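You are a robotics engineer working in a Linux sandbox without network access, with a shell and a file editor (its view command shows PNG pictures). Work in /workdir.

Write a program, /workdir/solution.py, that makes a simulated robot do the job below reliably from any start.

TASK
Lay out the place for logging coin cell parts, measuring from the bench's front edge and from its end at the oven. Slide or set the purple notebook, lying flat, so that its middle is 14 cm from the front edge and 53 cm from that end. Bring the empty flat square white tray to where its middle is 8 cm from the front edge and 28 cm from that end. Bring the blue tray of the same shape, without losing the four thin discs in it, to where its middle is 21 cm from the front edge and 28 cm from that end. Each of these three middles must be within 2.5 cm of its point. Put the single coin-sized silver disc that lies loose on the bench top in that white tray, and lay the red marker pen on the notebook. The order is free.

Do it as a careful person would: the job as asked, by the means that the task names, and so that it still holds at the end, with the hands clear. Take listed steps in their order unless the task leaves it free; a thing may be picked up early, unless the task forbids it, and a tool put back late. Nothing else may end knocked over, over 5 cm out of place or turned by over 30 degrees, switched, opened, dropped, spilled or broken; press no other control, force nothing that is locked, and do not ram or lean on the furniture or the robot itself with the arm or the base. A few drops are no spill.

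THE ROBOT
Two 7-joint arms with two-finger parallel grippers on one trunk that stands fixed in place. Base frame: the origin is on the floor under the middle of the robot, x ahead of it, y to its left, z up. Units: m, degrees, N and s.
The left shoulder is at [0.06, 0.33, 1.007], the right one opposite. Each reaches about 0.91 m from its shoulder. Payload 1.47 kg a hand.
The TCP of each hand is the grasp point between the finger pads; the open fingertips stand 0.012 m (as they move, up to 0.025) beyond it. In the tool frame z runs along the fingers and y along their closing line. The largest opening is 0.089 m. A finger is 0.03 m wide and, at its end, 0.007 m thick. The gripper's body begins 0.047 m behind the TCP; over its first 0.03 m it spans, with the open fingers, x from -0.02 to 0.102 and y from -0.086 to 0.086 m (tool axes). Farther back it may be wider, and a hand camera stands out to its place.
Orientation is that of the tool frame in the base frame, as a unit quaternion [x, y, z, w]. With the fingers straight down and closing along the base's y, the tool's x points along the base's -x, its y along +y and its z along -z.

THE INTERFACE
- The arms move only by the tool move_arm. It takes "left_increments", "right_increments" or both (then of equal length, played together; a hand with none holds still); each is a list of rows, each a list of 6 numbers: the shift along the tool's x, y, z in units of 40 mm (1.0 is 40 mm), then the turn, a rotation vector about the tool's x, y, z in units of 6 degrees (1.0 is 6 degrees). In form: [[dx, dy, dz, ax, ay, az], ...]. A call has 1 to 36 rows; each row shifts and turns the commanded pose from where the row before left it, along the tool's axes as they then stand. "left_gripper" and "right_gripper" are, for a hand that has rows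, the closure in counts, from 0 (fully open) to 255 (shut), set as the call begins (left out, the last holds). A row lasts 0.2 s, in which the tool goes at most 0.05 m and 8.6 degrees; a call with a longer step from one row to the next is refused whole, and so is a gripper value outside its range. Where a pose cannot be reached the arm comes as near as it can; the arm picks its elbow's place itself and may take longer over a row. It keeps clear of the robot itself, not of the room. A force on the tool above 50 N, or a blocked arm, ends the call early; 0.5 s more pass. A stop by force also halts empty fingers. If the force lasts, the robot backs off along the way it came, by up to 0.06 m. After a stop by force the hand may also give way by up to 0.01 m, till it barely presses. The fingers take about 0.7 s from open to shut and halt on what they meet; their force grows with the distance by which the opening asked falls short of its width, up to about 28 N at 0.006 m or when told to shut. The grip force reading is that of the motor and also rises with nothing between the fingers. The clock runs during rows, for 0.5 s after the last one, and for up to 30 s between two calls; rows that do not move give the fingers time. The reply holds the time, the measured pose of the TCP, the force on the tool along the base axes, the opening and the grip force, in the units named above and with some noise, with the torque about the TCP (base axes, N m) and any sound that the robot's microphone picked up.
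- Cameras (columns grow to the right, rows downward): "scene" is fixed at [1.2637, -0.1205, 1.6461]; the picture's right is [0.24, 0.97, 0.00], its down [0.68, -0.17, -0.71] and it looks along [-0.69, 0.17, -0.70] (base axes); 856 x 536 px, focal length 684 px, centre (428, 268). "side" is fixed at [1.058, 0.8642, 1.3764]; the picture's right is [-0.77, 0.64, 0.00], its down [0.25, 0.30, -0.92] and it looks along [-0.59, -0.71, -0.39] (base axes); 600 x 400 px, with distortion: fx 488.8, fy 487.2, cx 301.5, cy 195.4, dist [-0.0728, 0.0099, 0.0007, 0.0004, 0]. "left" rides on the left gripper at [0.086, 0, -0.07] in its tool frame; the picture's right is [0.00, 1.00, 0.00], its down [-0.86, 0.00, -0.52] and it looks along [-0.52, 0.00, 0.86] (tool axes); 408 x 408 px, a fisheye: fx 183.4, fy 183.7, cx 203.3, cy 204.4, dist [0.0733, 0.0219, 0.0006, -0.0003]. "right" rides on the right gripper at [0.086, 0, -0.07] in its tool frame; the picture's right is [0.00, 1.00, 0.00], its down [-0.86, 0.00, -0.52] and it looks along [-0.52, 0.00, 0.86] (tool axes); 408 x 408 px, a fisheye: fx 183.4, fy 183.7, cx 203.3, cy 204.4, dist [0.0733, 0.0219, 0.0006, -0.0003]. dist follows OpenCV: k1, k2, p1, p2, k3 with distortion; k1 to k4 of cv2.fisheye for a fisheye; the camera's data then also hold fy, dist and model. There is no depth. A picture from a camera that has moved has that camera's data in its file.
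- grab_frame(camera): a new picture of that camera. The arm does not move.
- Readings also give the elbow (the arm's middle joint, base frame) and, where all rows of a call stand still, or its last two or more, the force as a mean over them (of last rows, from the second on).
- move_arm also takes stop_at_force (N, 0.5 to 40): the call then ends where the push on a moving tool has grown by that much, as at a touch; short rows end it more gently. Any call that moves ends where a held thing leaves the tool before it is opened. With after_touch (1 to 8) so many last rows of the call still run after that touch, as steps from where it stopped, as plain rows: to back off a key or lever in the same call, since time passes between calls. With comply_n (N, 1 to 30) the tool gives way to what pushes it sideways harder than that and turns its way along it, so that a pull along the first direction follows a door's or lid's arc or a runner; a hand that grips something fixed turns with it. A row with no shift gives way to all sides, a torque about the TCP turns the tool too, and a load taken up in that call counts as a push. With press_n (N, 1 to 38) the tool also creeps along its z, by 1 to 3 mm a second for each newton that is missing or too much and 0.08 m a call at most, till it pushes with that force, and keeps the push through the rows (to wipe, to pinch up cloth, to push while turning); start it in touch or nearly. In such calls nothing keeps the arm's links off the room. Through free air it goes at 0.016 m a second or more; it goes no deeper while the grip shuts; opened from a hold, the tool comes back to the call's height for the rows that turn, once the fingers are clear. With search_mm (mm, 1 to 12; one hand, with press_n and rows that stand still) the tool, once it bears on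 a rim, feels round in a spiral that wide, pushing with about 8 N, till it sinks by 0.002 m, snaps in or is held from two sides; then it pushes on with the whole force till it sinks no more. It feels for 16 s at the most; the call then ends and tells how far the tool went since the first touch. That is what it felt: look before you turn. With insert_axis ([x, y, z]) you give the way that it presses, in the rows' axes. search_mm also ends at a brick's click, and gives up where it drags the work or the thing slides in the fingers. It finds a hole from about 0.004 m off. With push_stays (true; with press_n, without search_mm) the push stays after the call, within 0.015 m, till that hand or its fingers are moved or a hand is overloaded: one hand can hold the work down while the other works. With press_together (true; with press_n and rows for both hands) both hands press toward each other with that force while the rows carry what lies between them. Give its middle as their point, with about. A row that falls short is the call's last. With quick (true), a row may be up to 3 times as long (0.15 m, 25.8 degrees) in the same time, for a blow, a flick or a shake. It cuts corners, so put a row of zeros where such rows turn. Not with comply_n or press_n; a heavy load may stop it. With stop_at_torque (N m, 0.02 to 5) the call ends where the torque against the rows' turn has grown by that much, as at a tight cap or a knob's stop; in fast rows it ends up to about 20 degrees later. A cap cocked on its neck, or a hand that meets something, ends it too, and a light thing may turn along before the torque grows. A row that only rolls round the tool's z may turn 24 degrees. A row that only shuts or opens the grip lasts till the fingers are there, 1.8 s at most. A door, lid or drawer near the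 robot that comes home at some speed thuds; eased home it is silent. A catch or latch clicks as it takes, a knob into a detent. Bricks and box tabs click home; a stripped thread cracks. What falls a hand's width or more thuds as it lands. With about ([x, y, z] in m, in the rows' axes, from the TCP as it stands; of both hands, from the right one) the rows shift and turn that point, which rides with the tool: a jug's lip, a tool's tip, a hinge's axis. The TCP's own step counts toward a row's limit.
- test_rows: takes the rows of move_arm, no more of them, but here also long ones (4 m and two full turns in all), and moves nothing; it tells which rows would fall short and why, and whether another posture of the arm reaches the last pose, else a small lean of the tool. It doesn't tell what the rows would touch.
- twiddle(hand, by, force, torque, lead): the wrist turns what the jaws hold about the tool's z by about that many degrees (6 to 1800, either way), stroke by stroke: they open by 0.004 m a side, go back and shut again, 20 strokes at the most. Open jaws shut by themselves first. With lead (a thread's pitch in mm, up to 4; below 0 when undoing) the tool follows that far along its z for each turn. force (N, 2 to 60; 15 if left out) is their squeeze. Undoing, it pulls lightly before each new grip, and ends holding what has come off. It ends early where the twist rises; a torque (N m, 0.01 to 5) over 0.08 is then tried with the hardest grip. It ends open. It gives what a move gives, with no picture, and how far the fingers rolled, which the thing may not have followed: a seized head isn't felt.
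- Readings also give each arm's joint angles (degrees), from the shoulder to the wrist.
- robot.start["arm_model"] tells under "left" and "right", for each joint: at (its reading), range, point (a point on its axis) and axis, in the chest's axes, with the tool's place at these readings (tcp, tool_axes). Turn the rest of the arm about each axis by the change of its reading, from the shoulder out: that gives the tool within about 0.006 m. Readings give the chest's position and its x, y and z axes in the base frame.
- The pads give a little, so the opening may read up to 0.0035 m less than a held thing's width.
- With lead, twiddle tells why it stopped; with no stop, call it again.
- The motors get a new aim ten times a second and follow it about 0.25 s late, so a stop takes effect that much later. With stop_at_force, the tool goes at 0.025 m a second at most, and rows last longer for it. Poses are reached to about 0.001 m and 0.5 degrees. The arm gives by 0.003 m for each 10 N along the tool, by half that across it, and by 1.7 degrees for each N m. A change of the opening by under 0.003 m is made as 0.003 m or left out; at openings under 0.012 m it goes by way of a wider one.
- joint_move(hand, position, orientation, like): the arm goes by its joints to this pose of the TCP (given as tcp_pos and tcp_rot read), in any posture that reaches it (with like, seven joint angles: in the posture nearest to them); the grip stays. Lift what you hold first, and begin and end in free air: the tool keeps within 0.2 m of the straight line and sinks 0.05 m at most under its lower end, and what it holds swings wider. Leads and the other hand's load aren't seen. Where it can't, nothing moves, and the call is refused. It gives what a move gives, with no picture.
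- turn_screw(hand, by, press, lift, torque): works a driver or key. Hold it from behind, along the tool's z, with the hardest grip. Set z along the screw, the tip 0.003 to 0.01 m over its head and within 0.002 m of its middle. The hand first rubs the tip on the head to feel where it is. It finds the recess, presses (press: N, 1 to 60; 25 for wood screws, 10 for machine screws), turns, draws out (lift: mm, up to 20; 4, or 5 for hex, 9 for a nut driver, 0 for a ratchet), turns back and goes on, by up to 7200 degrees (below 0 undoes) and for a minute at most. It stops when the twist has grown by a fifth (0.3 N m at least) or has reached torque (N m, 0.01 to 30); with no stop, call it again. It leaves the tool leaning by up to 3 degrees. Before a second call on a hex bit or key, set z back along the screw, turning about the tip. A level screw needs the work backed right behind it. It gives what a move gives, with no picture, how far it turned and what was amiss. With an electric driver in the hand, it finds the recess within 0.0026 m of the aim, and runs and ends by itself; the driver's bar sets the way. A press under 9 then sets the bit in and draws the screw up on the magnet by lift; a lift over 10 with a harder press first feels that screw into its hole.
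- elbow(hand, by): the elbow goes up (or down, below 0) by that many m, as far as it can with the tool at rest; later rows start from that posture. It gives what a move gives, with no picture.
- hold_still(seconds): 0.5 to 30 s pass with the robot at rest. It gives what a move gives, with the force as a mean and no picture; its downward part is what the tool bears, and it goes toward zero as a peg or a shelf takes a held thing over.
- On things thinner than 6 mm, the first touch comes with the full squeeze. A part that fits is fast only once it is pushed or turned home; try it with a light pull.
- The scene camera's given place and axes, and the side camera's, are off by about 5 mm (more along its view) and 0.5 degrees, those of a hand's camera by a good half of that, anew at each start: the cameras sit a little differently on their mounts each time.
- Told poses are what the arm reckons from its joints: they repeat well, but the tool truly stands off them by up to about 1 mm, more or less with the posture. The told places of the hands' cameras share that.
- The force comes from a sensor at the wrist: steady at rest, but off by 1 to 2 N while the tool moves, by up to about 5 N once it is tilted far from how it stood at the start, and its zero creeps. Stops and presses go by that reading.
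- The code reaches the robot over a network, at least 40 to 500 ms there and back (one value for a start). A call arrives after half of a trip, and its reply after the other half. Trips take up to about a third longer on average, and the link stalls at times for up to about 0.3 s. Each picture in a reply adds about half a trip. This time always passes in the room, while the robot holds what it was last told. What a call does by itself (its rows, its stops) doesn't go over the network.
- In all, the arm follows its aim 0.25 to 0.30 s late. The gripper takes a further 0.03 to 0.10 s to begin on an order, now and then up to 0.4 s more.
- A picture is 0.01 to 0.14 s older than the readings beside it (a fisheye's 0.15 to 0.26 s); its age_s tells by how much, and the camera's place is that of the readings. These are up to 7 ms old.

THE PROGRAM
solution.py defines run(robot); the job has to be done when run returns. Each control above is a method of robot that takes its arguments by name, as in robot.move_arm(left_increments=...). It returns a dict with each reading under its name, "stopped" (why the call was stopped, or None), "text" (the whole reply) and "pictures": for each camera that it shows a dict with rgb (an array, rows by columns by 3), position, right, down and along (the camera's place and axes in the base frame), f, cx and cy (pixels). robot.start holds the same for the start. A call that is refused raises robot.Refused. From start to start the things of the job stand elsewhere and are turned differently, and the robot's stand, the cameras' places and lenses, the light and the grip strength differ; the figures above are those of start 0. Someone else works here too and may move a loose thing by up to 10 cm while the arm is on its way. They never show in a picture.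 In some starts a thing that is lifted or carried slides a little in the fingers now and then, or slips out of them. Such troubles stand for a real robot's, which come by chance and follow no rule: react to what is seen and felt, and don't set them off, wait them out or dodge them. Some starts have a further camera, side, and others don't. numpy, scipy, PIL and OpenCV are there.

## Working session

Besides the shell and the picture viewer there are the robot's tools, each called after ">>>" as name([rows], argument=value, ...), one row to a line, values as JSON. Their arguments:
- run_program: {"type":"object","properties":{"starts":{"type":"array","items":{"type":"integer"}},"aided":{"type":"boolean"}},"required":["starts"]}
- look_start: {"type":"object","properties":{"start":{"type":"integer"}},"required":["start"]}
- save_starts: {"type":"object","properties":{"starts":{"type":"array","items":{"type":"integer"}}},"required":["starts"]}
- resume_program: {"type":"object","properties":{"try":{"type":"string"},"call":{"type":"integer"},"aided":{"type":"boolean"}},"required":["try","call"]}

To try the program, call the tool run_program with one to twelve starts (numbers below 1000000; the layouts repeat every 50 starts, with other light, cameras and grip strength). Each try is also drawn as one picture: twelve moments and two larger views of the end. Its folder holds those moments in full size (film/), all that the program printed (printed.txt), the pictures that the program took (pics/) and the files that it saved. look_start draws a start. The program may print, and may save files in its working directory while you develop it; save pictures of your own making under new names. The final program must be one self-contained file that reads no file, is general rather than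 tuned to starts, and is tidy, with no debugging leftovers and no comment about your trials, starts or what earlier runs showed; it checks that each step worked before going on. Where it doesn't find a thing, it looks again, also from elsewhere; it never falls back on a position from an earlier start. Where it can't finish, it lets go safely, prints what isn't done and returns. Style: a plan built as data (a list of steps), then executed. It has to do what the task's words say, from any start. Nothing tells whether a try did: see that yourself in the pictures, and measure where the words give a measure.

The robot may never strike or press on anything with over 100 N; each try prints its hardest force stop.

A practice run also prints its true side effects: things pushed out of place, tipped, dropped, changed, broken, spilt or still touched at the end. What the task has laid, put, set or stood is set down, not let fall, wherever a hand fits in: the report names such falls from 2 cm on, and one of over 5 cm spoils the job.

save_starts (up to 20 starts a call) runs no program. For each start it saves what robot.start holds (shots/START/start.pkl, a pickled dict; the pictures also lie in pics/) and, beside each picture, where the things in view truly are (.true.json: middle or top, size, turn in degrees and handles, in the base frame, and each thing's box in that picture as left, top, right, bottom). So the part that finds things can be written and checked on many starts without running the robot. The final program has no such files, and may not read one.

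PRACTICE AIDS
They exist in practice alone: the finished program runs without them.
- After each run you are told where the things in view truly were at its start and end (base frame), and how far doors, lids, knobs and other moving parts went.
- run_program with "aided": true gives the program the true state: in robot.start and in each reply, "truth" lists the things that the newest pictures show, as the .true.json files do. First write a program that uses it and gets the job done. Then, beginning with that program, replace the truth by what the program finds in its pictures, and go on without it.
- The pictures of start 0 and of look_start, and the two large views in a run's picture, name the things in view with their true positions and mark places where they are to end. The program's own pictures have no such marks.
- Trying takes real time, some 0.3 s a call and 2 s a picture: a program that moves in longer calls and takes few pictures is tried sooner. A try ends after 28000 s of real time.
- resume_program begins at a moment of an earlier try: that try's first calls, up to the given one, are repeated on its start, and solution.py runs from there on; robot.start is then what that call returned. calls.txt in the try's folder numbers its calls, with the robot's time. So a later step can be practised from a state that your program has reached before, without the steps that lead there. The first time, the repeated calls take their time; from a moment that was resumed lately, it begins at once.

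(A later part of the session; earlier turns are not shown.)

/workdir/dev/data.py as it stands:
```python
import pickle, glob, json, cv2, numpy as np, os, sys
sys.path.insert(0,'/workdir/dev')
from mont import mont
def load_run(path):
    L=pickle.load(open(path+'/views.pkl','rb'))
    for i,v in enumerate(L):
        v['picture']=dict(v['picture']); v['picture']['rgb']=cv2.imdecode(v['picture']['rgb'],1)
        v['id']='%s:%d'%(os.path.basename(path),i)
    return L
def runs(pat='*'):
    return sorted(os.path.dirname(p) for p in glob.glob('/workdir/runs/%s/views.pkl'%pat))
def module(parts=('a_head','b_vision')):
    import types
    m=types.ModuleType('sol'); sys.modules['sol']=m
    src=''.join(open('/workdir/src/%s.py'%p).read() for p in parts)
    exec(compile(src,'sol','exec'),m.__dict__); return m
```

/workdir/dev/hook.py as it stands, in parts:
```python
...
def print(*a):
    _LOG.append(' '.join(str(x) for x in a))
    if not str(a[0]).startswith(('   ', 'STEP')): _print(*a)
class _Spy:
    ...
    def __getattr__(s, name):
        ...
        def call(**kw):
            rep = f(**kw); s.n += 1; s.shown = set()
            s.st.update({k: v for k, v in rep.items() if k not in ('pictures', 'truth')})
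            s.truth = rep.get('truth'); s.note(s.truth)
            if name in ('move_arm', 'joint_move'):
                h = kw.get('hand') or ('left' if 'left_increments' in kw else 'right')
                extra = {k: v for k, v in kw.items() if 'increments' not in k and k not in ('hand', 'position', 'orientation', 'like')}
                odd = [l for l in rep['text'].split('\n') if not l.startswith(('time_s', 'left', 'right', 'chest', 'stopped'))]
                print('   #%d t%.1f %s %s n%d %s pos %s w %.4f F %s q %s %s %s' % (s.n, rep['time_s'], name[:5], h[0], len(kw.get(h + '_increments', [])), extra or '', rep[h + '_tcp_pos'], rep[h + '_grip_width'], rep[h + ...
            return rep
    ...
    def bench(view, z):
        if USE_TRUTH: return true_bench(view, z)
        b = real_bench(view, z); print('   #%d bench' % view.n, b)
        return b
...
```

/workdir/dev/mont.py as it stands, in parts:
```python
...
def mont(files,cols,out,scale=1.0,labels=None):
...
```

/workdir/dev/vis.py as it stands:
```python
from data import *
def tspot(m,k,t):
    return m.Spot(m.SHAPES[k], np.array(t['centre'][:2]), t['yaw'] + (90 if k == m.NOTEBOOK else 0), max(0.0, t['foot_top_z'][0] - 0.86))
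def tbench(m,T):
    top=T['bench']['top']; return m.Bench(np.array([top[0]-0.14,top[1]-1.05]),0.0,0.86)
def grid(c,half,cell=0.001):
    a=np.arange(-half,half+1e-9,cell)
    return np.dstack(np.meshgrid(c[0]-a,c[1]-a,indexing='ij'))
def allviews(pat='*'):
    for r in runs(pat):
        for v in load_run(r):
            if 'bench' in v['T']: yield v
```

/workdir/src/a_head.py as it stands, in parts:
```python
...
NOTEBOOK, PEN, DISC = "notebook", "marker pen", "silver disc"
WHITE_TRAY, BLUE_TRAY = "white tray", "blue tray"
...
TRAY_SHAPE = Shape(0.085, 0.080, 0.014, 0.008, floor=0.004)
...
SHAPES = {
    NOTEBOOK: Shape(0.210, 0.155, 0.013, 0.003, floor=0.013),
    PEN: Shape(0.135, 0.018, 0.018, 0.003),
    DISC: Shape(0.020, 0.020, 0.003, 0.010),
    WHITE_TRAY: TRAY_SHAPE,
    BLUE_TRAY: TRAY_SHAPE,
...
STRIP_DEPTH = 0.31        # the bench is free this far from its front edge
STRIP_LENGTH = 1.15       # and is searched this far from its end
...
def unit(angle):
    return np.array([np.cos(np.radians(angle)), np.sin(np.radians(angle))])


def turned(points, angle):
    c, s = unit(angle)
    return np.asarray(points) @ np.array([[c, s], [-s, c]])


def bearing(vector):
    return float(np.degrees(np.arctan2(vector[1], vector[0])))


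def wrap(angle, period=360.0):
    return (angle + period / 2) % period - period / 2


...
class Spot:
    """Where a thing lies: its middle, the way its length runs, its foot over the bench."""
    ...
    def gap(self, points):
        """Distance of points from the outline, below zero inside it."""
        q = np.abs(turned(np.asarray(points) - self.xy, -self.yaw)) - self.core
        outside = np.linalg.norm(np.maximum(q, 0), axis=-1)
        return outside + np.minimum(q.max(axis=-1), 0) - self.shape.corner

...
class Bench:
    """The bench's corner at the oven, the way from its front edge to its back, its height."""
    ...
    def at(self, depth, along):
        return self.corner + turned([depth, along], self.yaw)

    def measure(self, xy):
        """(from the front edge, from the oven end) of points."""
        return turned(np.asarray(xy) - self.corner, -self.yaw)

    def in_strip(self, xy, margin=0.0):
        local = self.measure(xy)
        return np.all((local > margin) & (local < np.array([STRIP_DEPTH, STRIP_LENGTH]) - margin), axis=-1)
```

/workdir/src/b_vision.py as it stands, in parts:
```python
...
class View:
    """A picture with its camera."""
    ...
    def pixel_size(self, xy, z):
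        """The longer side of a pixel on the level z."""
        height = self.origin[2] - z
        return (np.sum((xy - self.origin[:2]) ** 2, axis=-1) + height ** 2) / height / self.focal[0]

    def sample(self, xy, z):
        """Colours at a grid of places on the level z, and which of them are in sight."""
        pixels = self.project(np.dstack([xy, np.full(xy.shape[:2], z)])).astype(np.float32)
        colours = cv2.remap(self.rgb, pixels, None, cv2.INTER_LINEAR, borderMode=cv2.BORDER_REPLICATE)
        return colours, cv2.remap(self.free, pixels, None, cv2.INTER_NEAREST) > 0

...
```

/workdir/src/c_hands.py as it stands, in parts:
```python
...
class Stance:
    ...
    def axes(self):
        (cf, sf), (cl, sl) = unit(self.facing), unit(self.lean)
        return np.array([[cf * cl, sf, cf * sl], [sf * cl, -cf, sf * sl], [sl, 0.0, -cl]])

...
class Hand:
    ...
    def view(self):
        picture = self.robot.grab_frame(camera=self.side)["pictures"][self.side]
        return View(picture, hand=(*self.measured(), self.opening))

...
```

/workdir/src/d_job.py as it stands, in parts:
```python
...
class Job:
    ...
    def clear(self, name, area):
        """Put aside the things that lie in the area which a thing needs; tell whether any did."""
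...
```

View /workdir/dev/m1.png

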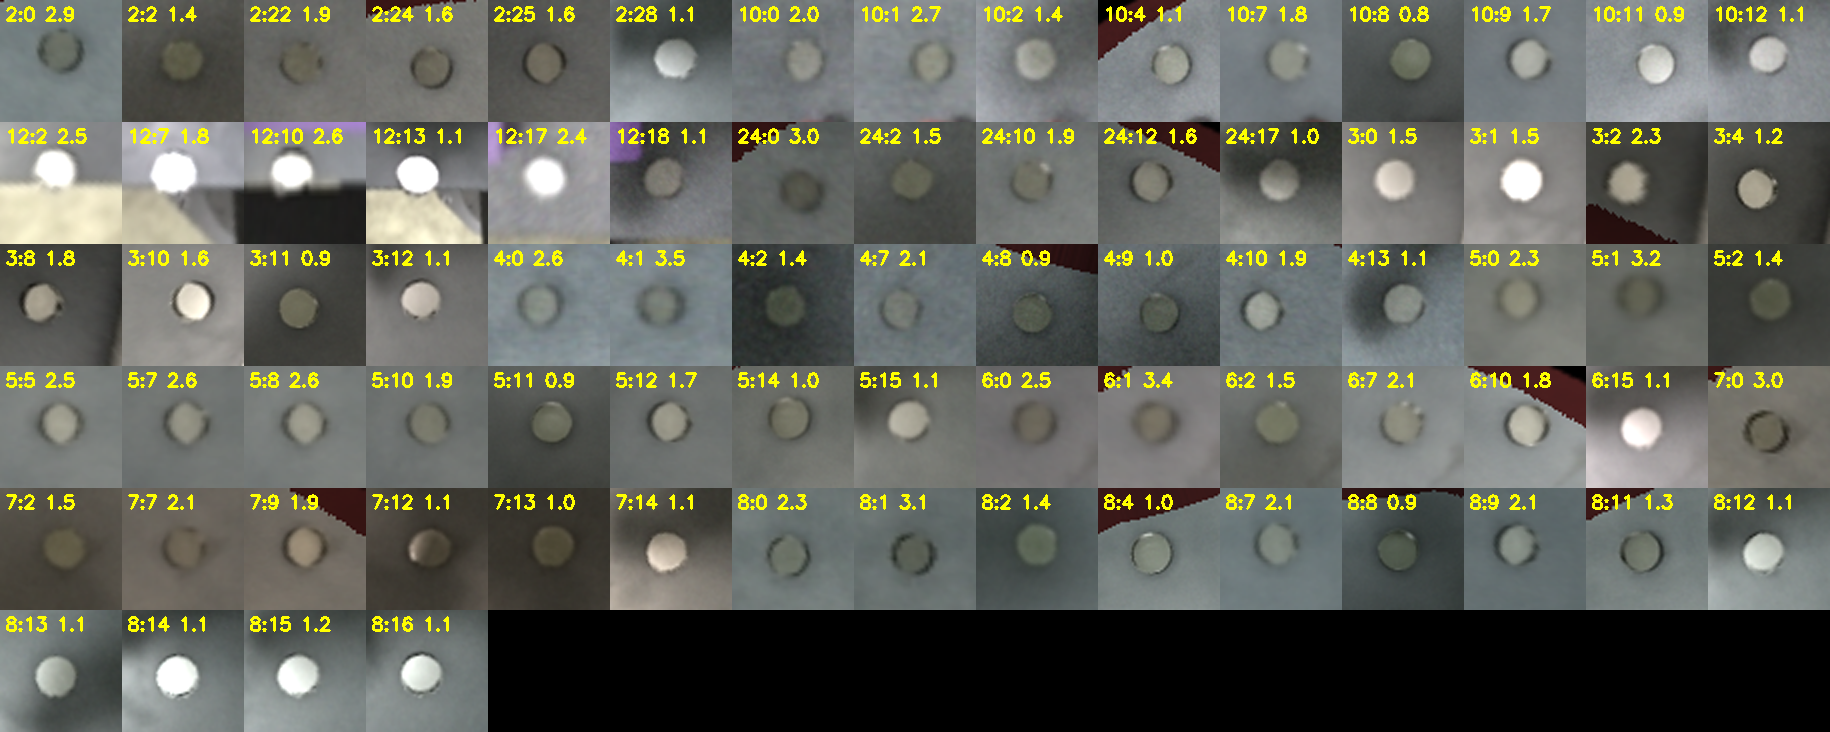

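```bash
cd /workdir && python3 - <<'EOF'
import sys; sys.path.insert(0,'/workdir/dev')
from vis import *
m=module()
H=np.zeros((900,900,3),np.float32)
def put(ab,col):
    x=np.clip(((ab[:,0]+2.0)*200).astype(int),0,899); y=np.clip(((2.0-ab[:,1])*200).astype(int),0,899)
    for c in range(3):
        if col[c]: np.add.at(H[...,c],(y,x),col[c])
for v in allviews():
    if v['hand'] is None: continue
    V=m.View(v['picture'],v['hand']); B=tbench(m,v['T'])
    G=grid(V.origin[:2],0.35,0.002)
    c,ok=V.sample(G,0.872); ok&=V.pixel_size(G,0.86)<0.004
    L=np.log(cv2.GaussianBlur(c,(0,0),0.6)+6); ab=np.dstack([L[...,0]-L[...,1],L[...,2]-L[...,1]])
    st=ok&B.in_strip(G,0.005)
    neutral=st&(np.abs(ab).max(-1)<0.25)
    ab-=np.median(ab[neutral],0)
    S={k:tspot(m,k,v['T'][k]) for k in m.SHAPES if k in v['T']}
    g={k:s.gap(G) for k,s in S.items()}
    free=st.copy()
    for k in g: free&=g[k]>0.02
    put(ab[free],(0,1,0))
    put(ab[ok&(g[m.NOTEBOOK]<-0.008)&(g[m.PEN]>0.02)],(1,0,1))
    put(ab[ok&(g[m.BLUE_TRAY]<-0.003)],(3,0.5,0))
    put(ab[ok&(g[m.PEN]<-0.004)],(0,0,10))
    put(ab[ok&(B.measure(G)[...,0]>0.32)&(B.measure(G)[...,1]>0.02)],(0,0.2,0.2))
I=np.clip(np.log1p(H)*45,0,255).astype(np.uint8)
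for t in np.arange(-2,2.5,0.5):
    p=int((t+2)*200); cv2.line(I,(p,0),(p,899),(70,70,70),1); cv2.line(I,(0,p),(899,p),(70,70,70),1)
    cv2.putText(I,'%.1f'%t,(p+2,890),0,0.4,(255,255,255),1); cv2.putText(I,'%.1f'%-t,(2,p-2),0,0.4,(255,255,255),1)
cv2.imwrite('dev/m1.png',I)
EOF
```

```text
(no output)
```

View /workdir/dev/m1.png

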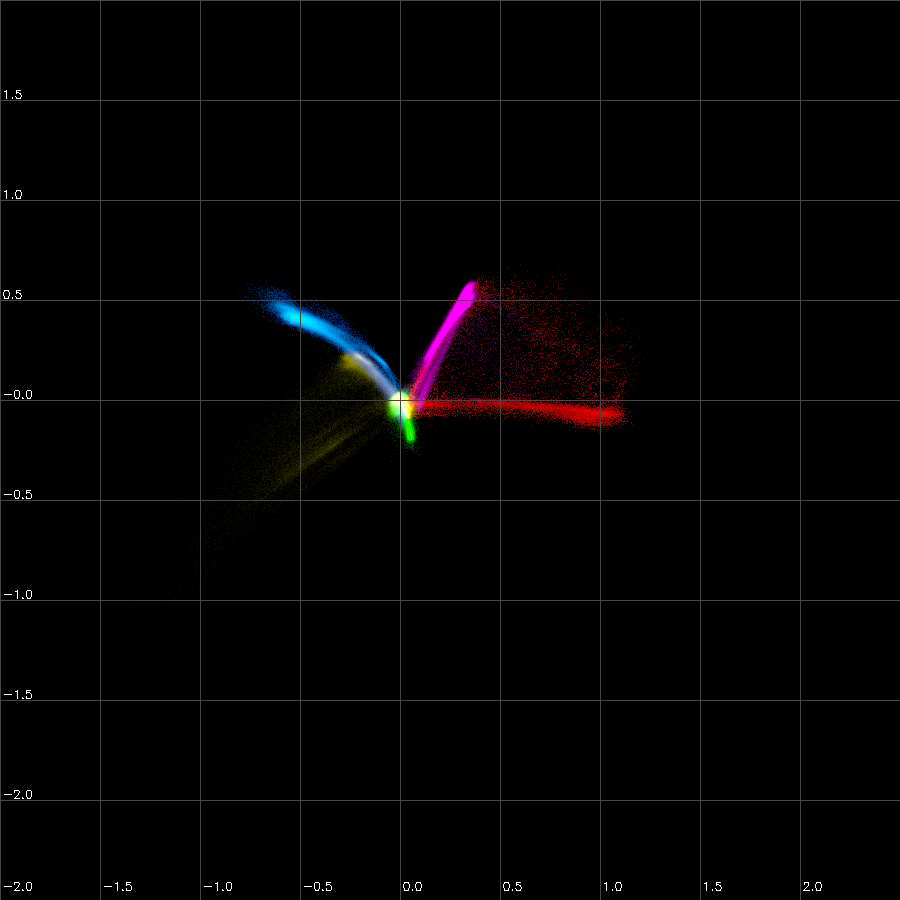

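```bash
cd /workdir && python3 - <<'EOF'
import sys; sys.path.insert(0,'/workdir/dev')
from vis import *
m=module()
ims=[];labs=[]
for r in runs():
    for v in load_run(r)[:2]:
        V=m.View(v['picture'],v['hand']); B=tbench(m,v['T'])
        c,ok=V.sample(grid(V.origin[:2],0.36,0.002),0.86)
        c[~ok]*=(0.5,0.2,0.2)
        im=np.clip(c*1.2,0,255).astype(np.uint8)[...,::-1].copy()
        p=(V.origin[:2]+0.36-B.corner)/0.002
        cv2.circle(im,(int(p[1]),int(p[0])),2,(0,255,0),-1)
        ims.append(im); labs.append(v['id'][9:])
mont(ims,5,'/workdir/dev/m1.png',1.0,labs)
EOF
```

```text
(no output)
```

View /workdir/dev/m1.png

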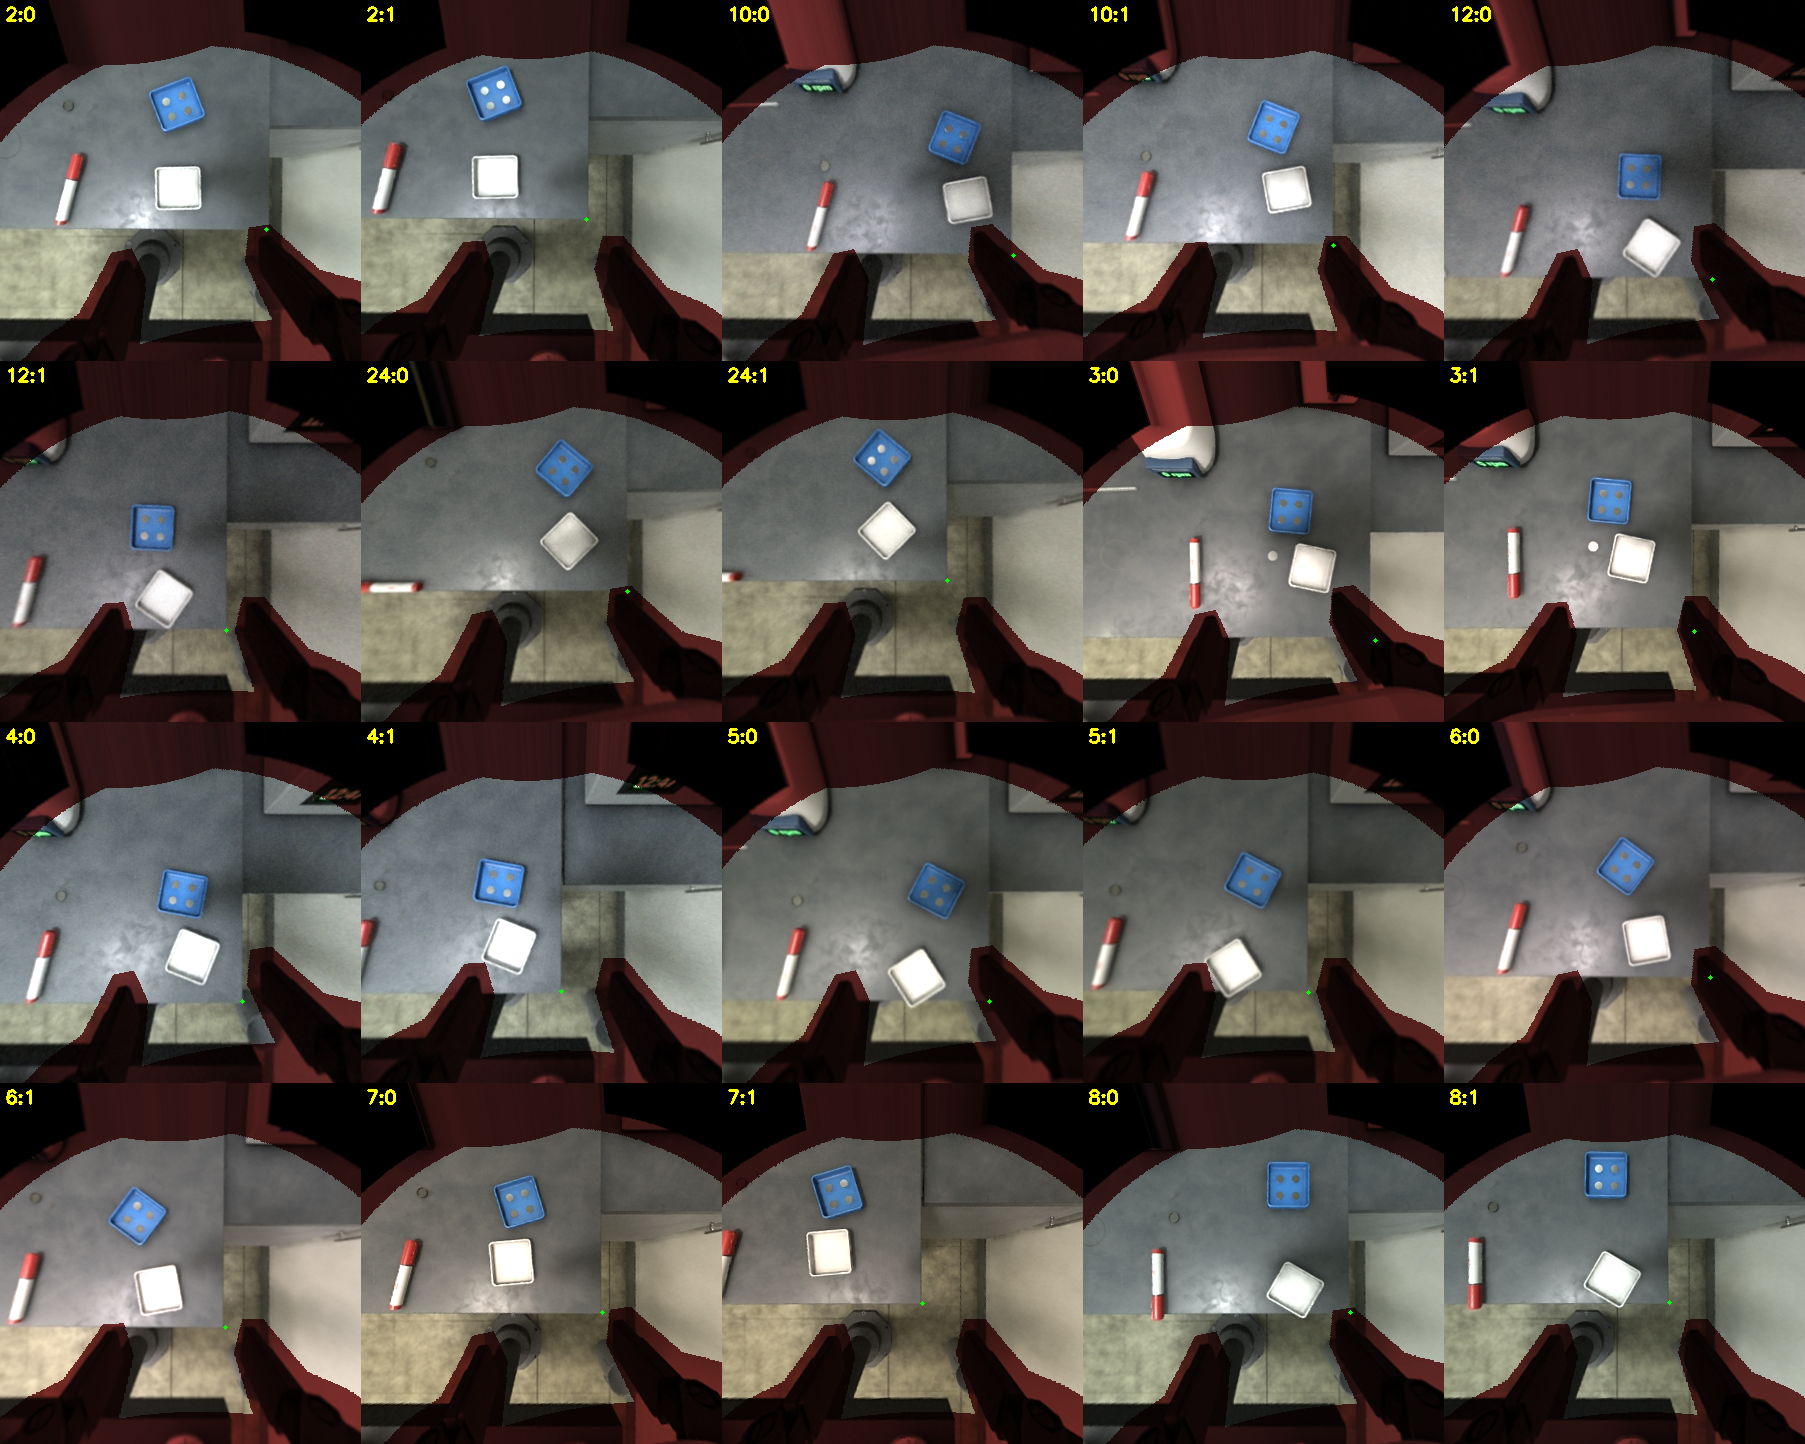

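```bash
cd /workdir && cat > src/b_vision.py <<'EOF'
# ---------------------------------------------------------------- pictures

CELL = 0.001              # of a plan view
COARSEST = 0.004          # pixels that cover more of the bench than this are not used
FISHEYE_RIM = 1.2         # radius of a hand camera's picture circle, in focal lengths
GRIPPER_OUTLINE = np.array([(0.0, 0.57), (0.35, 0.57), (0.31, 0.31), (0.39, 0.125), (0.51, 0.125),
                            (0.65, 0.38), (0.78, 0.43), (1.3, 0.85), (1.3, 1.3), (0.0, 1.3)])
HUES = {NOTEBOOK: 58, BLUE_TRAY: 142, PEN: -3}     # of (log red/green, log blue/green)
PEN_CAP = 0.054           # length of the red cap


class View:
    """A picture with its camera; on_hand tells that the open gripper hides a part of it."""

    def __init__(self, picture, hand=None):
        self.picture = picture
        self.rgb = np.asarray(picture["rgb"], dtype=np.float32)
        self.origin = np.array(picture["position"], dtype=float)
        self.axes = np.array([picture[name] for name in ("right", "down", "along")], dtype=float)
        self.focal = np.array([picture["f"], picture.get("fy") or picture["f"]])
        self.centre = np.array([picture["cx"], picture["cy"]])
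        self.free = np.ones(self.rgb.shape[:2], np.uint8)
        if hand is not None:
            rows, columns = np.indices(self.free.shape)
            self.free[np.hypot(columns - self.centre[0], rows - self.centre[1]) > FISHEYE_RIM * self.focal[0]] = 0
            for side in (-1, 1):
                outline = self.centre + self.focal * GRIPPER_OUTLINE * (side, 1)
                cv2.fillPoly(self.free, [np.round(outline).astype(np.int32)], 0)

    def project(self, points):
        """Pixels of points in the base frame; far outside the picture for those out of sight."""
        x, y, z = np.moveaxis((points - self.origin) @ self.axes.T, -1, 0)
        k = np.zeros(5)
        if self.picture.get("dist") is not None:
            k[:len(self.picture["dist"])] = self.picture["dist"]
        if self.picture.get("model") == "fisheye":
            r = np.maximum(np.hypot(x, y), 1e-9)
            angle = np.arctan2(r, z)
            scale = angle * np.polyval([*k[3::-1], 1.0], angle ** 2) / r
            x, y, hidden = x * scale, y * scale, angle > 1.4
        else:
            x, y = x / np.maximum(z, 1e-3), y / np.maximum(z, 1e-3)
            r2 = x * x + y * y
            scale = np.polyval([k[4], k[1], k[0], 1.0], r2)
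            x, y, hidden = (x * scale + 2 * k[2] * x * y + k[3] * (r2 + 2 * x * x),
                            y * scale + 2 * k[3] * x * y + k[2] * (r2 + 2 * y * y), r2 > 1.2)
        return np.where(hidden[..., None], -1000.0, self.centre + self.focal * np.stack([x, y], -1))

    def pixel_size(self, xy, z):
        """The longer side of a pixel on the level z."""
        height = self.origin[2] - z
        return (np.sum((xy - self.origin[:2]) ** 2, axis=-1) + height ** 2) / height / self.focal[0]

    def sample(self, xy, z):
        """Log brightness and two log colour ratios at a grid of places, and which are in sight."""
        pixels = self.project(np.dstack([xy, np.full(xy.shape[:2], z)])).astype(np.float32)
        logs = np.log(cv2.remap(self.rgb, pixels, None, cv2.INTER_LINEAR, borderMode=cv2.BORDER_REPLICATE) + 6)
        tones = np.dstack([logs.mean(axis=-1), logs[..., [0, 2]] - logs[..., [1]]])
        return tones, cv2.remap(self.free, pixels, None, cv2.INTER_NEAREST) > 0


def round_kernel(diameter):
    cells = int(diameter / CELL) | 1
    return cv2.getStructuringElement(cv2.MORPH_ELLIPSE, (cells, cells))


def grown(mask, by):
    """The mask widened on all sides, or narrowed if `by` is below zero."""
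    change = cv2.dilate if by > 0 else cv2.erode
    return change(mask.astype(np.uint8), round_kernel(2 * abs(by))) > 0


def blobs(mask, least, most=np.inf):
    """The connected parts of a mask with an area between the bounds, the largest first."""
    _, labels, stats, _ = cv2.connectedComponentsWithStats(mask.astype(np.uint8))
    areas = stats[1:, cv2.CC_STAT_AREA] * CELL ** 2
    return [labels == i + 1 for i in np.argsort(-areas) if least <= areas[i] <= most]


class Plan:
    """The free strip in a picture, redrawn as from straight above, with the bench's grey as zero."""

    def __init__(self, view, bench):
        self.view, self.bench, self.level = view, bench, SHAPES[DISC].height
        alongs = np.arange(-0.05, STRIP_LENGTH, CELL)
        near = view.pixel_size(bench.at(STRIP_DEPTH / 2, alongs), bench.z) < 1.2 * COARSEST
        depths = np.arange(-0.05, STRIP_DEPTH + 0.07, CELL)
        self.xy = bench.at(*np.meshgrid(depths, alongs[near] if near.sum() > 100 else alongs, indexing="ij"))
        tones, in_sight = view.sample(self.xy, bench.z + self.level)
        self.valid = in_sight & (view.pixel_size(self.xy, bench.z) < COARSEST)
        self.on_bench = self.valid & bench.in_strip(self.xy)
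        grey = self.on_bench & (np.abs(tones[..., 1:]).max(axis=-1) < 0.25)
        self.tones = cv2.GaussianBlur(tones - (np.median(tones[grey], axis=0) if grey.any() else 0), (0, 0), 0.7)
        self.light = self.tones[..., 0]
        self.chroma = np.linalg.norm(self.tones[..., 1:], axis=-1)
        self.hue = np.degrees(np.arctan2(self.tones[..., 2], self.tones[..., 1]))

    def coloured(self, name, chroma):
        return self.valid & (self.chroma > chroma) & (np.abs(self.hue - HUES[name]) < 26)

    def moved_to(self, xy, level):
        """Where what is drawn at xy really is, if it is that high over the bench."""
        foot, height = self.view.origin[:2], self.view.origin[2] - self.bench.z
        return foot + (xy - foot) * (height - level) / (height - self.level)

    def covered_by(self, spot, margin=0.0):
        return np.minimum(*(spot.gap(self.moved_to(self.xy, z)) for z in (spot.foot, spot.top))) < margin


# ---------------------------------------------------------------- finding the bench

def first_edge(view, z, start, outward, span):
    """The nearest long straight edge across the way from start: a point on it and its normal."""
    ways, across = np.arange(0, 0.42, CELL), np.arange(*span, 2 * CELL)
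    edges = []
    for angle in outward + np.arange(-6, 7, 1.5):
        xy = start + turned(np.dstack(np.meshgrid(ways, across, indexing="ij")), angle)
        tones, in_sight = view.sample(xy, z)
        tones = cv2.blur(tones * np.float32([1, 2, 2]), (5, 3))
        steps = np.linalg.norm(tones[6:] - tones[:-6], axis=-1)
        in_sight = in_sight[6:] & in_sight[:-6]
        steps[~in_sight] = 0
        shares = (steps > 0.08).sum(axis=1) / np.maximum(in_sight.sum(axis=1), 60)
        if shares.max() > 0.72:
            first = np.argmax(shares > 0.72)
            rows = first + np.argmax(steps[first:first + 9], axis=0)
            columns = np.flatnonzero(steps[rows, np.arange(len(across))] > 0.08)
            edges.append((ways[first], len(columns), xy[rows[columns] + 3, columns]))
    if not edges:
        return None
    nearest = min(way for way, _, _ in edges)
    points = max((edge for edge in edges if edge[0] < nearest + 0.02), key=lambda edge: edge[1])[2]
    dx, dy, x, y = cv2.fitLine(np.float32(points / CELL), cv2.DIST_HUBER, 0, 0.01, 0.01).ravel()
    return np.array([x, y]) * CELL, outward + wrap(bearing([dy, -dx]) - outward, 180)


def find_bench(view, z):
    """The bench's corner in a picture taken from over the bench near it, or None."""
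    start = view.origin[:2] + (0.08, 0.0)
    front = first_edge(view, z, start, 180, (-0.30, 0.04))
    if front is None:
        return None
    end = first_edge(view, z, np.array([front[0][0], start[1]]), -90, (0.015, 0.26))
    if end is None or abs(front[1] - end[1] - 270) > 2.5:
        return None
    yaw = (front[1] - 180 + end[1] + 90) / 2
    return Bench(front[0] + unit(yaw + 90) * ((end[0] - front[0]) @ unit(yaw + 90)), yaw, z)


# ---------------------------------------------------------------- finding the things

def fit_box(plan, blob, known, shape):
    """Fit a thing's outline to a blob's; return how well it fits, from 0 to 1, and the spot."""
    hull = cv2.convexHull(cv2.findNonZero(blob.astype(np.uint8)))
    rim = cv2.polylines(np.zeros(blob.shape, np.uint8), [hull], True, 1) > 0
    points = plan.xy[rim & known & grown(blob, 0.002)][::2]
    if len(points) < 30:
        return 0.0, None
    (x, y), _, angle = cv2.minAreaRect(np.float32(plan.xy[rim] / CELL))
    fits = []
    for yaw, levels in product((angle, angle + 90), ([shape.height], [0, shape.height / 2, shape.height])):
        rays = [plan.moved_to(points, level) for level in levels]

        def misfit(pose):
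            spot = Spot(shape, pose[:2] * CELL, pose[2])
            return np.min([spot.gap(ray) for ray in rays], axis=0) / CELL

        middle = plan.moved_to(np.array([x, y]) * CELL, shape.height)
        pose = least_squares(misfit, [*middle / CELL, yaw], loss="cauchy", f_scale=2.0, max_nfev=30).x
        spot = Spot(shape, pose[:2] * CELL, float(wrap(pose[2], 180)))
        weights = np.exp(-(misfit(pose) / 3.0) ** 2)
        gaps = np.linalg.norm(spot.outline()[:, None] - np.vstack(rays), axis=-1).min(axis=0 + 1)
        fits.append((weights.mean() * np.mean(gaps < 0.005), spot))
    return max(fits, key=lambda fit: fit[0])


def find_box(plan, masks, valid, shape):
    """The best fit of a thing to any blob of the masks, if it is good and on the strip."""
    area, known = shape.length * shape.width, grown(valid, -0.004)
    fits = [fit_box(plan, blob, known, shape) for mask in masks for blob in blobs(mask, 0.3 * area, 1.8 * area)]
    fits = [(fit, spot) for fit, spot in fits if spot and plan.bench.in_strip(spot.xy, -0.005)]
    fit, spot = max(fits, key=lambda pair: pair[0], default=(0.0, None))
    DEBUG[shape if shape is not TRAY_SHAPE else len(masks)] = fit, spot
    return spot if fit > 0.4 else None


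def find_notebook(plan):
    cover = grown(grown(plan.coloured(NOTEBOOK, 0.15), -0.003), 0.003)
    return find_box(plan, [cover | (grown(cover, 0.002) & False)], plan.valid, SHAPES[NOTEBOOK])


def find_blue_tray(plan):
    masks = [plan.coloured(BLUE_TRAY, chroma) for chroma in (0.2, 0.35)]
    return find_box(plan, masks, plan.valid, TRAY_SHAPE)


def find_white_tray(plan):
    valid = plan.valid & plan.bench.in_strip(plan.xy, -0.003)
    masks = [valid & (plan.chroma < 0.2) & (plan.light > light) for light in np.arange(-0.15, 1.1, 0.15)]
    return find_box(plan, masks, valid, TRAY_SHAPE)


def find_things(view, bench, seen):
    plan = Plan(view, bench)
    DEBUG.clear()
    found = {NOTEBOOK: find_notebook(plan), BLUE_TRAY: find_blue_tray(plan), WHITE_TRAY: find_white_tray(plan)}
    return {name: spot for name, spot in found.items() if spot}
DEBUG = {}

EOF
python3 - <<'EOF'
import re
p='/workdir/src/a_head.py'; s=open(p).read()
s=s.replace("return self.corner + turned([depth, along], self.yaw)","return self.corner + turned(np.stack(np.broadcast_arrays(depth, along), axis=-1), self.yaw)")
open(p,'w').write(s)
EOF
python3 - <<'EOF'
import sys,time; sys.path.insert(0,'/workdir/dev')
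from vis import *
m=module()
for r in runs():
    for v in load_run(r)[:2]:
        V=m.View(v['picture'],v['hand']); B=tbench(m,v['T']); t=time.time()
        b=m.find_bench(V,0.86)
        print(v['id'],None if b is None else (np.round((b.corner-B.corner)*1000,1),round(b.yaw,2),np.round((b.at(0.14,0.53)-B.at(0.14,0.53))*1000,1)),'%.2f'%(time.time()-t))
EOF
```

```text
007_start2:0 (array([-1.4, -2.3]), -0.7, array([ 5. , -4.1])) 0.12
007_start2:1 (array([ 1.8, -3.3]), -0.63, array([ 7.6, -4.9])) 0.12
008_start10:0 None 0.13
008_start10:1 (array([3.9, 3.4]), -0.18, array([5.5, 3. ])) 0.13
008_start12:0 (array([4.6, 0.6]), 0.05, array([4.1, 0.8])) 0.13
008_start12:1 (array([2.8, 0.3]), -0.44, array([ 6.9, -0.7])) 0.12
008_start24:0 None 0.12
008_start24:1 None 0.11
008_start3:0 (array([8.2, 9.9]), 0.21, array([ 6.3, 10.4])) 0.11
008_start3:1 (array([6.3, 7.6]), -0.03, array([6.6, 7.6])) 0.11
008_start4:0 None 0.11
008_start4:1 (array([-3.8,  1.6]), -0.45, array([0.4, 0.5])) 0.11
008_start5:0 (array([3.1, 1.5]), -0.08, array([3.9, 1.3])) 0.12
008_start5:1 (array([2.1, 2.2]), -0.39, array([5.7, 1.2])) 0.12
008_start6:0 (array([4.5, 0.9]), 0.47, array([0.1, 2. ])) 0.11
008_start6:1 (array([0.1, 5. ]), -0.47, array([4.5, 3.8])) 0.11
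008_start7:0 (array([-3.7,  5.9]), -0.53, array([1.2, 4.6])) 0.11
008_start7:1 (array([-0.3,  4.5]), -0.23, array([1.8, 4. ])) 0.11
008_start8:0 (array([1.7, 2.8]), 0.53, array([-3.2,  4. ])) 0.10
008_start8:1 (array([-0.2,  2.6]), -0.07, array([0.5, 2.4])) 0.10
```

```bash
cd /workdir && python3 - <<'EOF'
import sys,time; sys.path.insert(0,'/workdir/dev')
from vis import *
m=module()
for r in runs():
    for v in load_run(r)[:2]:
        V=m.View(v['picture'],v['hand']); B=tbench(m,v['T'])
        start=V.origin[:2]+(0.08,0)
        f=m.first_edge(V,0.86,start,180,(-0.30,0.04))
        e=m.first_edge(V,0.86,np.array([B.corner[0],start[1]]),-90,(0.015,0.26))
        print(v['id'],f and (round((f[0][0]-B.corner[0])*1000,1),round(f[1],1)), e and (round((e[0][1]-B.corner[1])*1000,1),round(e[1],1)))
EOF
cat > dev/evalv.py <<'EOF'
import sys,time; sys.path.insert(0,'/workdir/dev')
from vis import *
m=module()
pat=sys.argv[1] if len(sys.argv)>1 else '*'
rows=[]
for v in allviews(pat):
    V=m.View(v['picture'],v['hand']); B=tbench(m,v['T']); t=time.time()
    S={k:tspot(m,k,v['T'][k]) for k in m.SHAPES if k in v['T']}
    F=m.find_things(V,B,{}); dt=time.time()-t
    for k,s in S.items():
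        o=s.outline(); px=V.project(np.c_[o,np.full(len(o),0.86+s.top)]).round().astype(int)
        ins=(px>=0).all(1)&(px[:,0]<V.free.shape[1])&(px[:,1]<V.free.shape[0])
        vis=np.zeros(len(o),bool); vis[ins]=V.free[px[ins,1],px[ins,0]]>0; vis&=V.pixel_size(o,0.86)<m.COARSEST
        f=F.get(k); per=180 if k in (m.PEN,m.NOTEBOOK) else 90
        rows.append(dict(id=v['id'],k=k,vis=vis.mean(),px=V.pixel_size(s.xy,0.86)*1000,err=None if f is None else (f.xy-s.xy)*1000,dyaw=None if f is None else m.wrap(f.yaw-s.yaw,per),dt=dt,hand=v['hand'] is not None,dfoot=None if f is None else f.foot-s.foot))
pickle.dump(rows,open('/tmp/rows.pkl','wb'))
print('time',np.mean([r['dt'] for r in rows]),max(r['dt'] for r in rows))
for k in m.SHAPES:
    R=[r for r in rows if r['k']==k]
    got=[r for r in R if r['err'] is not None]
    if not got: continue
    for lo,hi in ((0,1.5),(1.5,2.5),(2.5,9)):
        e=[np.linalg.norm(r['err']) for r in got if lo<r['px']<=hi]
        should=[r for r in R if lo<r['px']<=hi and r['vis']>0.75]
        if e: print('%-12s px %.1f-%.1f found %d/%d (+%d) err med %.1f p90 %.1f max %.1f'%(k,lo,hi,sum(r['err'] is not None for r in should),len(should),sum(1 for r in got if lo<r['px']<=hi and r['vis']<=0.75),np.median(e),np.percentile(e,90),max(e)))
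    print('   missed',[(r['id'][4:],round(r['vis'],2),round(r['px'],1)) for r in R if r['err'] is None and r['vis']>0.75 and r['px']<3][:25])
    print('   bad',[(r['id'][4:],round(r['vis'],2),round(r['px'],1),r['err'].round().tolist(),round(r['dyaw']),round(r['dfoot'],3)) for r in got if np.linalg.norm(r['err'])>float(sys.argv[2] if len(sys.argv)>2 else 11) or (abs(r['dyaw'])>5 and k!=m.DISC) or abs(r['dfoot'])>0.003][:25])
EOF
python3 dev/evalv.py
```

```text
007_start2:0 (np.float64(2.4), 178.7) (np.float64(-3.9), -90.3)
007_start2:1 (np.float64(4.2), 179.9) (np.float64(-4.5), -91.3)
008_start10:0 (np.float64(4.9), 179.7) (np.float64(141.2), -83.9)
008_start10:1 (np.float64(4.7), 179.5) (np.float64(1.1), -88.6)
008_start12:0 (np.float64(4.3), 180.3) (np.float64(0.7), -90.0)
008_start12:1 (np.float64(4.5), 179.7) (np.float64(-0.3), -90.5)
008_start24:0 (np.float64(4.7), 176.0) (np.float64(2.7), -88.9)
008_start24:1 (np.float64(1.0), 180.3) (np.float64(0.9), -91.1)
008_start3:0 (np.float64(6.9), 180.0) (np.float64(11.3), -90.0)
008_start3:1 (np.float64(6.4), 180.0) (np.float64(7.6), -90.0)
008_start4:0 (np.float64(-2.5), 179.9) (np.float64(-3.8), -93.7)
008_start4:1 (np.float64(-2.7), 180.0) (np.float64(1.0), -90.8)
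008_start5:0 (np.float64(3.5), 180.0) (np.float64(1.1), -90.0)
008_start5:1 (np.float64(3.8), 179.8) (np.float64(1.4), -90.5)
008_start6:0 (np.float64(1.9), 179.6) (np.float64(2.2), -88.6)
008_start6:1 (np.float64(2.0), 179.7) (np.float64(3.9), -90.7)
008_start7:0 (np.float64(-1.2), 178.6) (np.float64(4.6), -89.7)
008_start7:1 (np.float64(0.3), 180.1) (np.float64(4.0), -90.5)
008_start8:0 (np.float64(-1.0), 180.4) (np.float64(3.6), -89.3)
008_start8:1 (np.float64(0.1), 180.5) (np.float64(2.5), -90.6)
time 0.22798042105776922 0.4790031909942627
notebook     px 0.0-1.5 found 67/70 (+5) err med 3.9 p90 6.5 max 9.4
notebook     px 1.5-2.5 found 10/10 (+5) err med 2.9 p90 6.4 max 7.9
notebook     px 2.5-9.0 found 10/12 (+2) err med 3.2 p90 8.4 max 11.8
   missed [('start2:6', np.float64(0.76), np.float64(1.1)), ('start3:6', np.float64(0.78), np.float64(1.1)), ('start4:20', np.float64(0.8), np.float64(2.7)), ('start5:20', np.float64(0.84), np.float64(2.7)), ('start6:10', np.float64(0.78), np.float64(1.1))]
   bad [('start10:17', np.float64(0.88), np.float64(2.8), [3.0, -11.0], -1, 0.0)]
white tray   px 0.0-1.5 found 43/43 (+2) err med 3.3 p90 5.6 max 12.8
white tray   px 1.5-2.5 found 36/36 (+15) err med 3.7 p90 7.8 max 376.2
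white tray   px 2.5-9.0 found 18/18 (+8) err med 5.8 p90 11.7 max 15.7
   missed []
   bad [('start10:6', np.float64(0.0), np.float64(14.0), [-60.0, 556.0], -12, 0.0), ('start24:9', np.float64(0.0), np.float64(13.5), [-52.0, 547.0], 45, 0.0), ('start3:2', np.float64(0.67), np.float64(3.2), [-1.0, 13.0], 1, 0.0), ('start3:4', np.float64(1.0), np.float64(1.9), [-1.0, 14.0], 0, 0.0), ('start3:8', np.float64(0.58), np.float64(3.0), [2.0, 16.0], -1, 0.0), ('start4:15', np.float64(0.47), np.float64(1.4), [-12.0, 5.0], 2, 0.0), ('start8:2', np.float64(0.69), np.float64(3.5), [-4.0, -14.0], -1, 0.0), ('start8:12', np.float64(0.42), np.float64(2.4), [-15.0, -1.0], 0, 0.0), ('start8:15', np.float64(0.28), np.float64(2.2), [79.0, 368.0], 0, 0.0)]
blue tray    px 0.0-1.5 found 41/41 (+13) err med 3.1 p90 5.2 max 9.1
blue tray    px 1.5-2.5 found 27/27 (+10) err med 3.0 p90 6.4 max 10.5
blue tray    px 2.5-9.0 found 20/20 (+9) err med 3.8 p90 9.0 max 11.1
   missed []
   bad [('start4:19', np.float64(1.0), np.float64(2.9), [-1.0, 11.0], -1, 0.0)]
```

```bash
cd /workdir && python3 - <<'EOF'
import sys,time; sys.path.insert(0,'/workdir/dev')
from vis import *
m=module()
ims=[];labs=[]
for s in range(0,10):
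    st=pickle.load(open(f'shots/{s}/start.pkl','rb'))
    for side in ('left','right'):
        im=st['pictures'][side]['rgb']
        g=(np.clip((im/255.)**0.6*300,0,255)).astype(np.uint8)[...,::-1]
        ims.append(np.hstack([g[215:290,95:155],g[215:290,253:313]])); labs.append('%d%s'%(s,side[0]))
mont(ims,4,'/workdir/dev/m1.png',3.5,labs)
EOF
```

```text
(no output)
```

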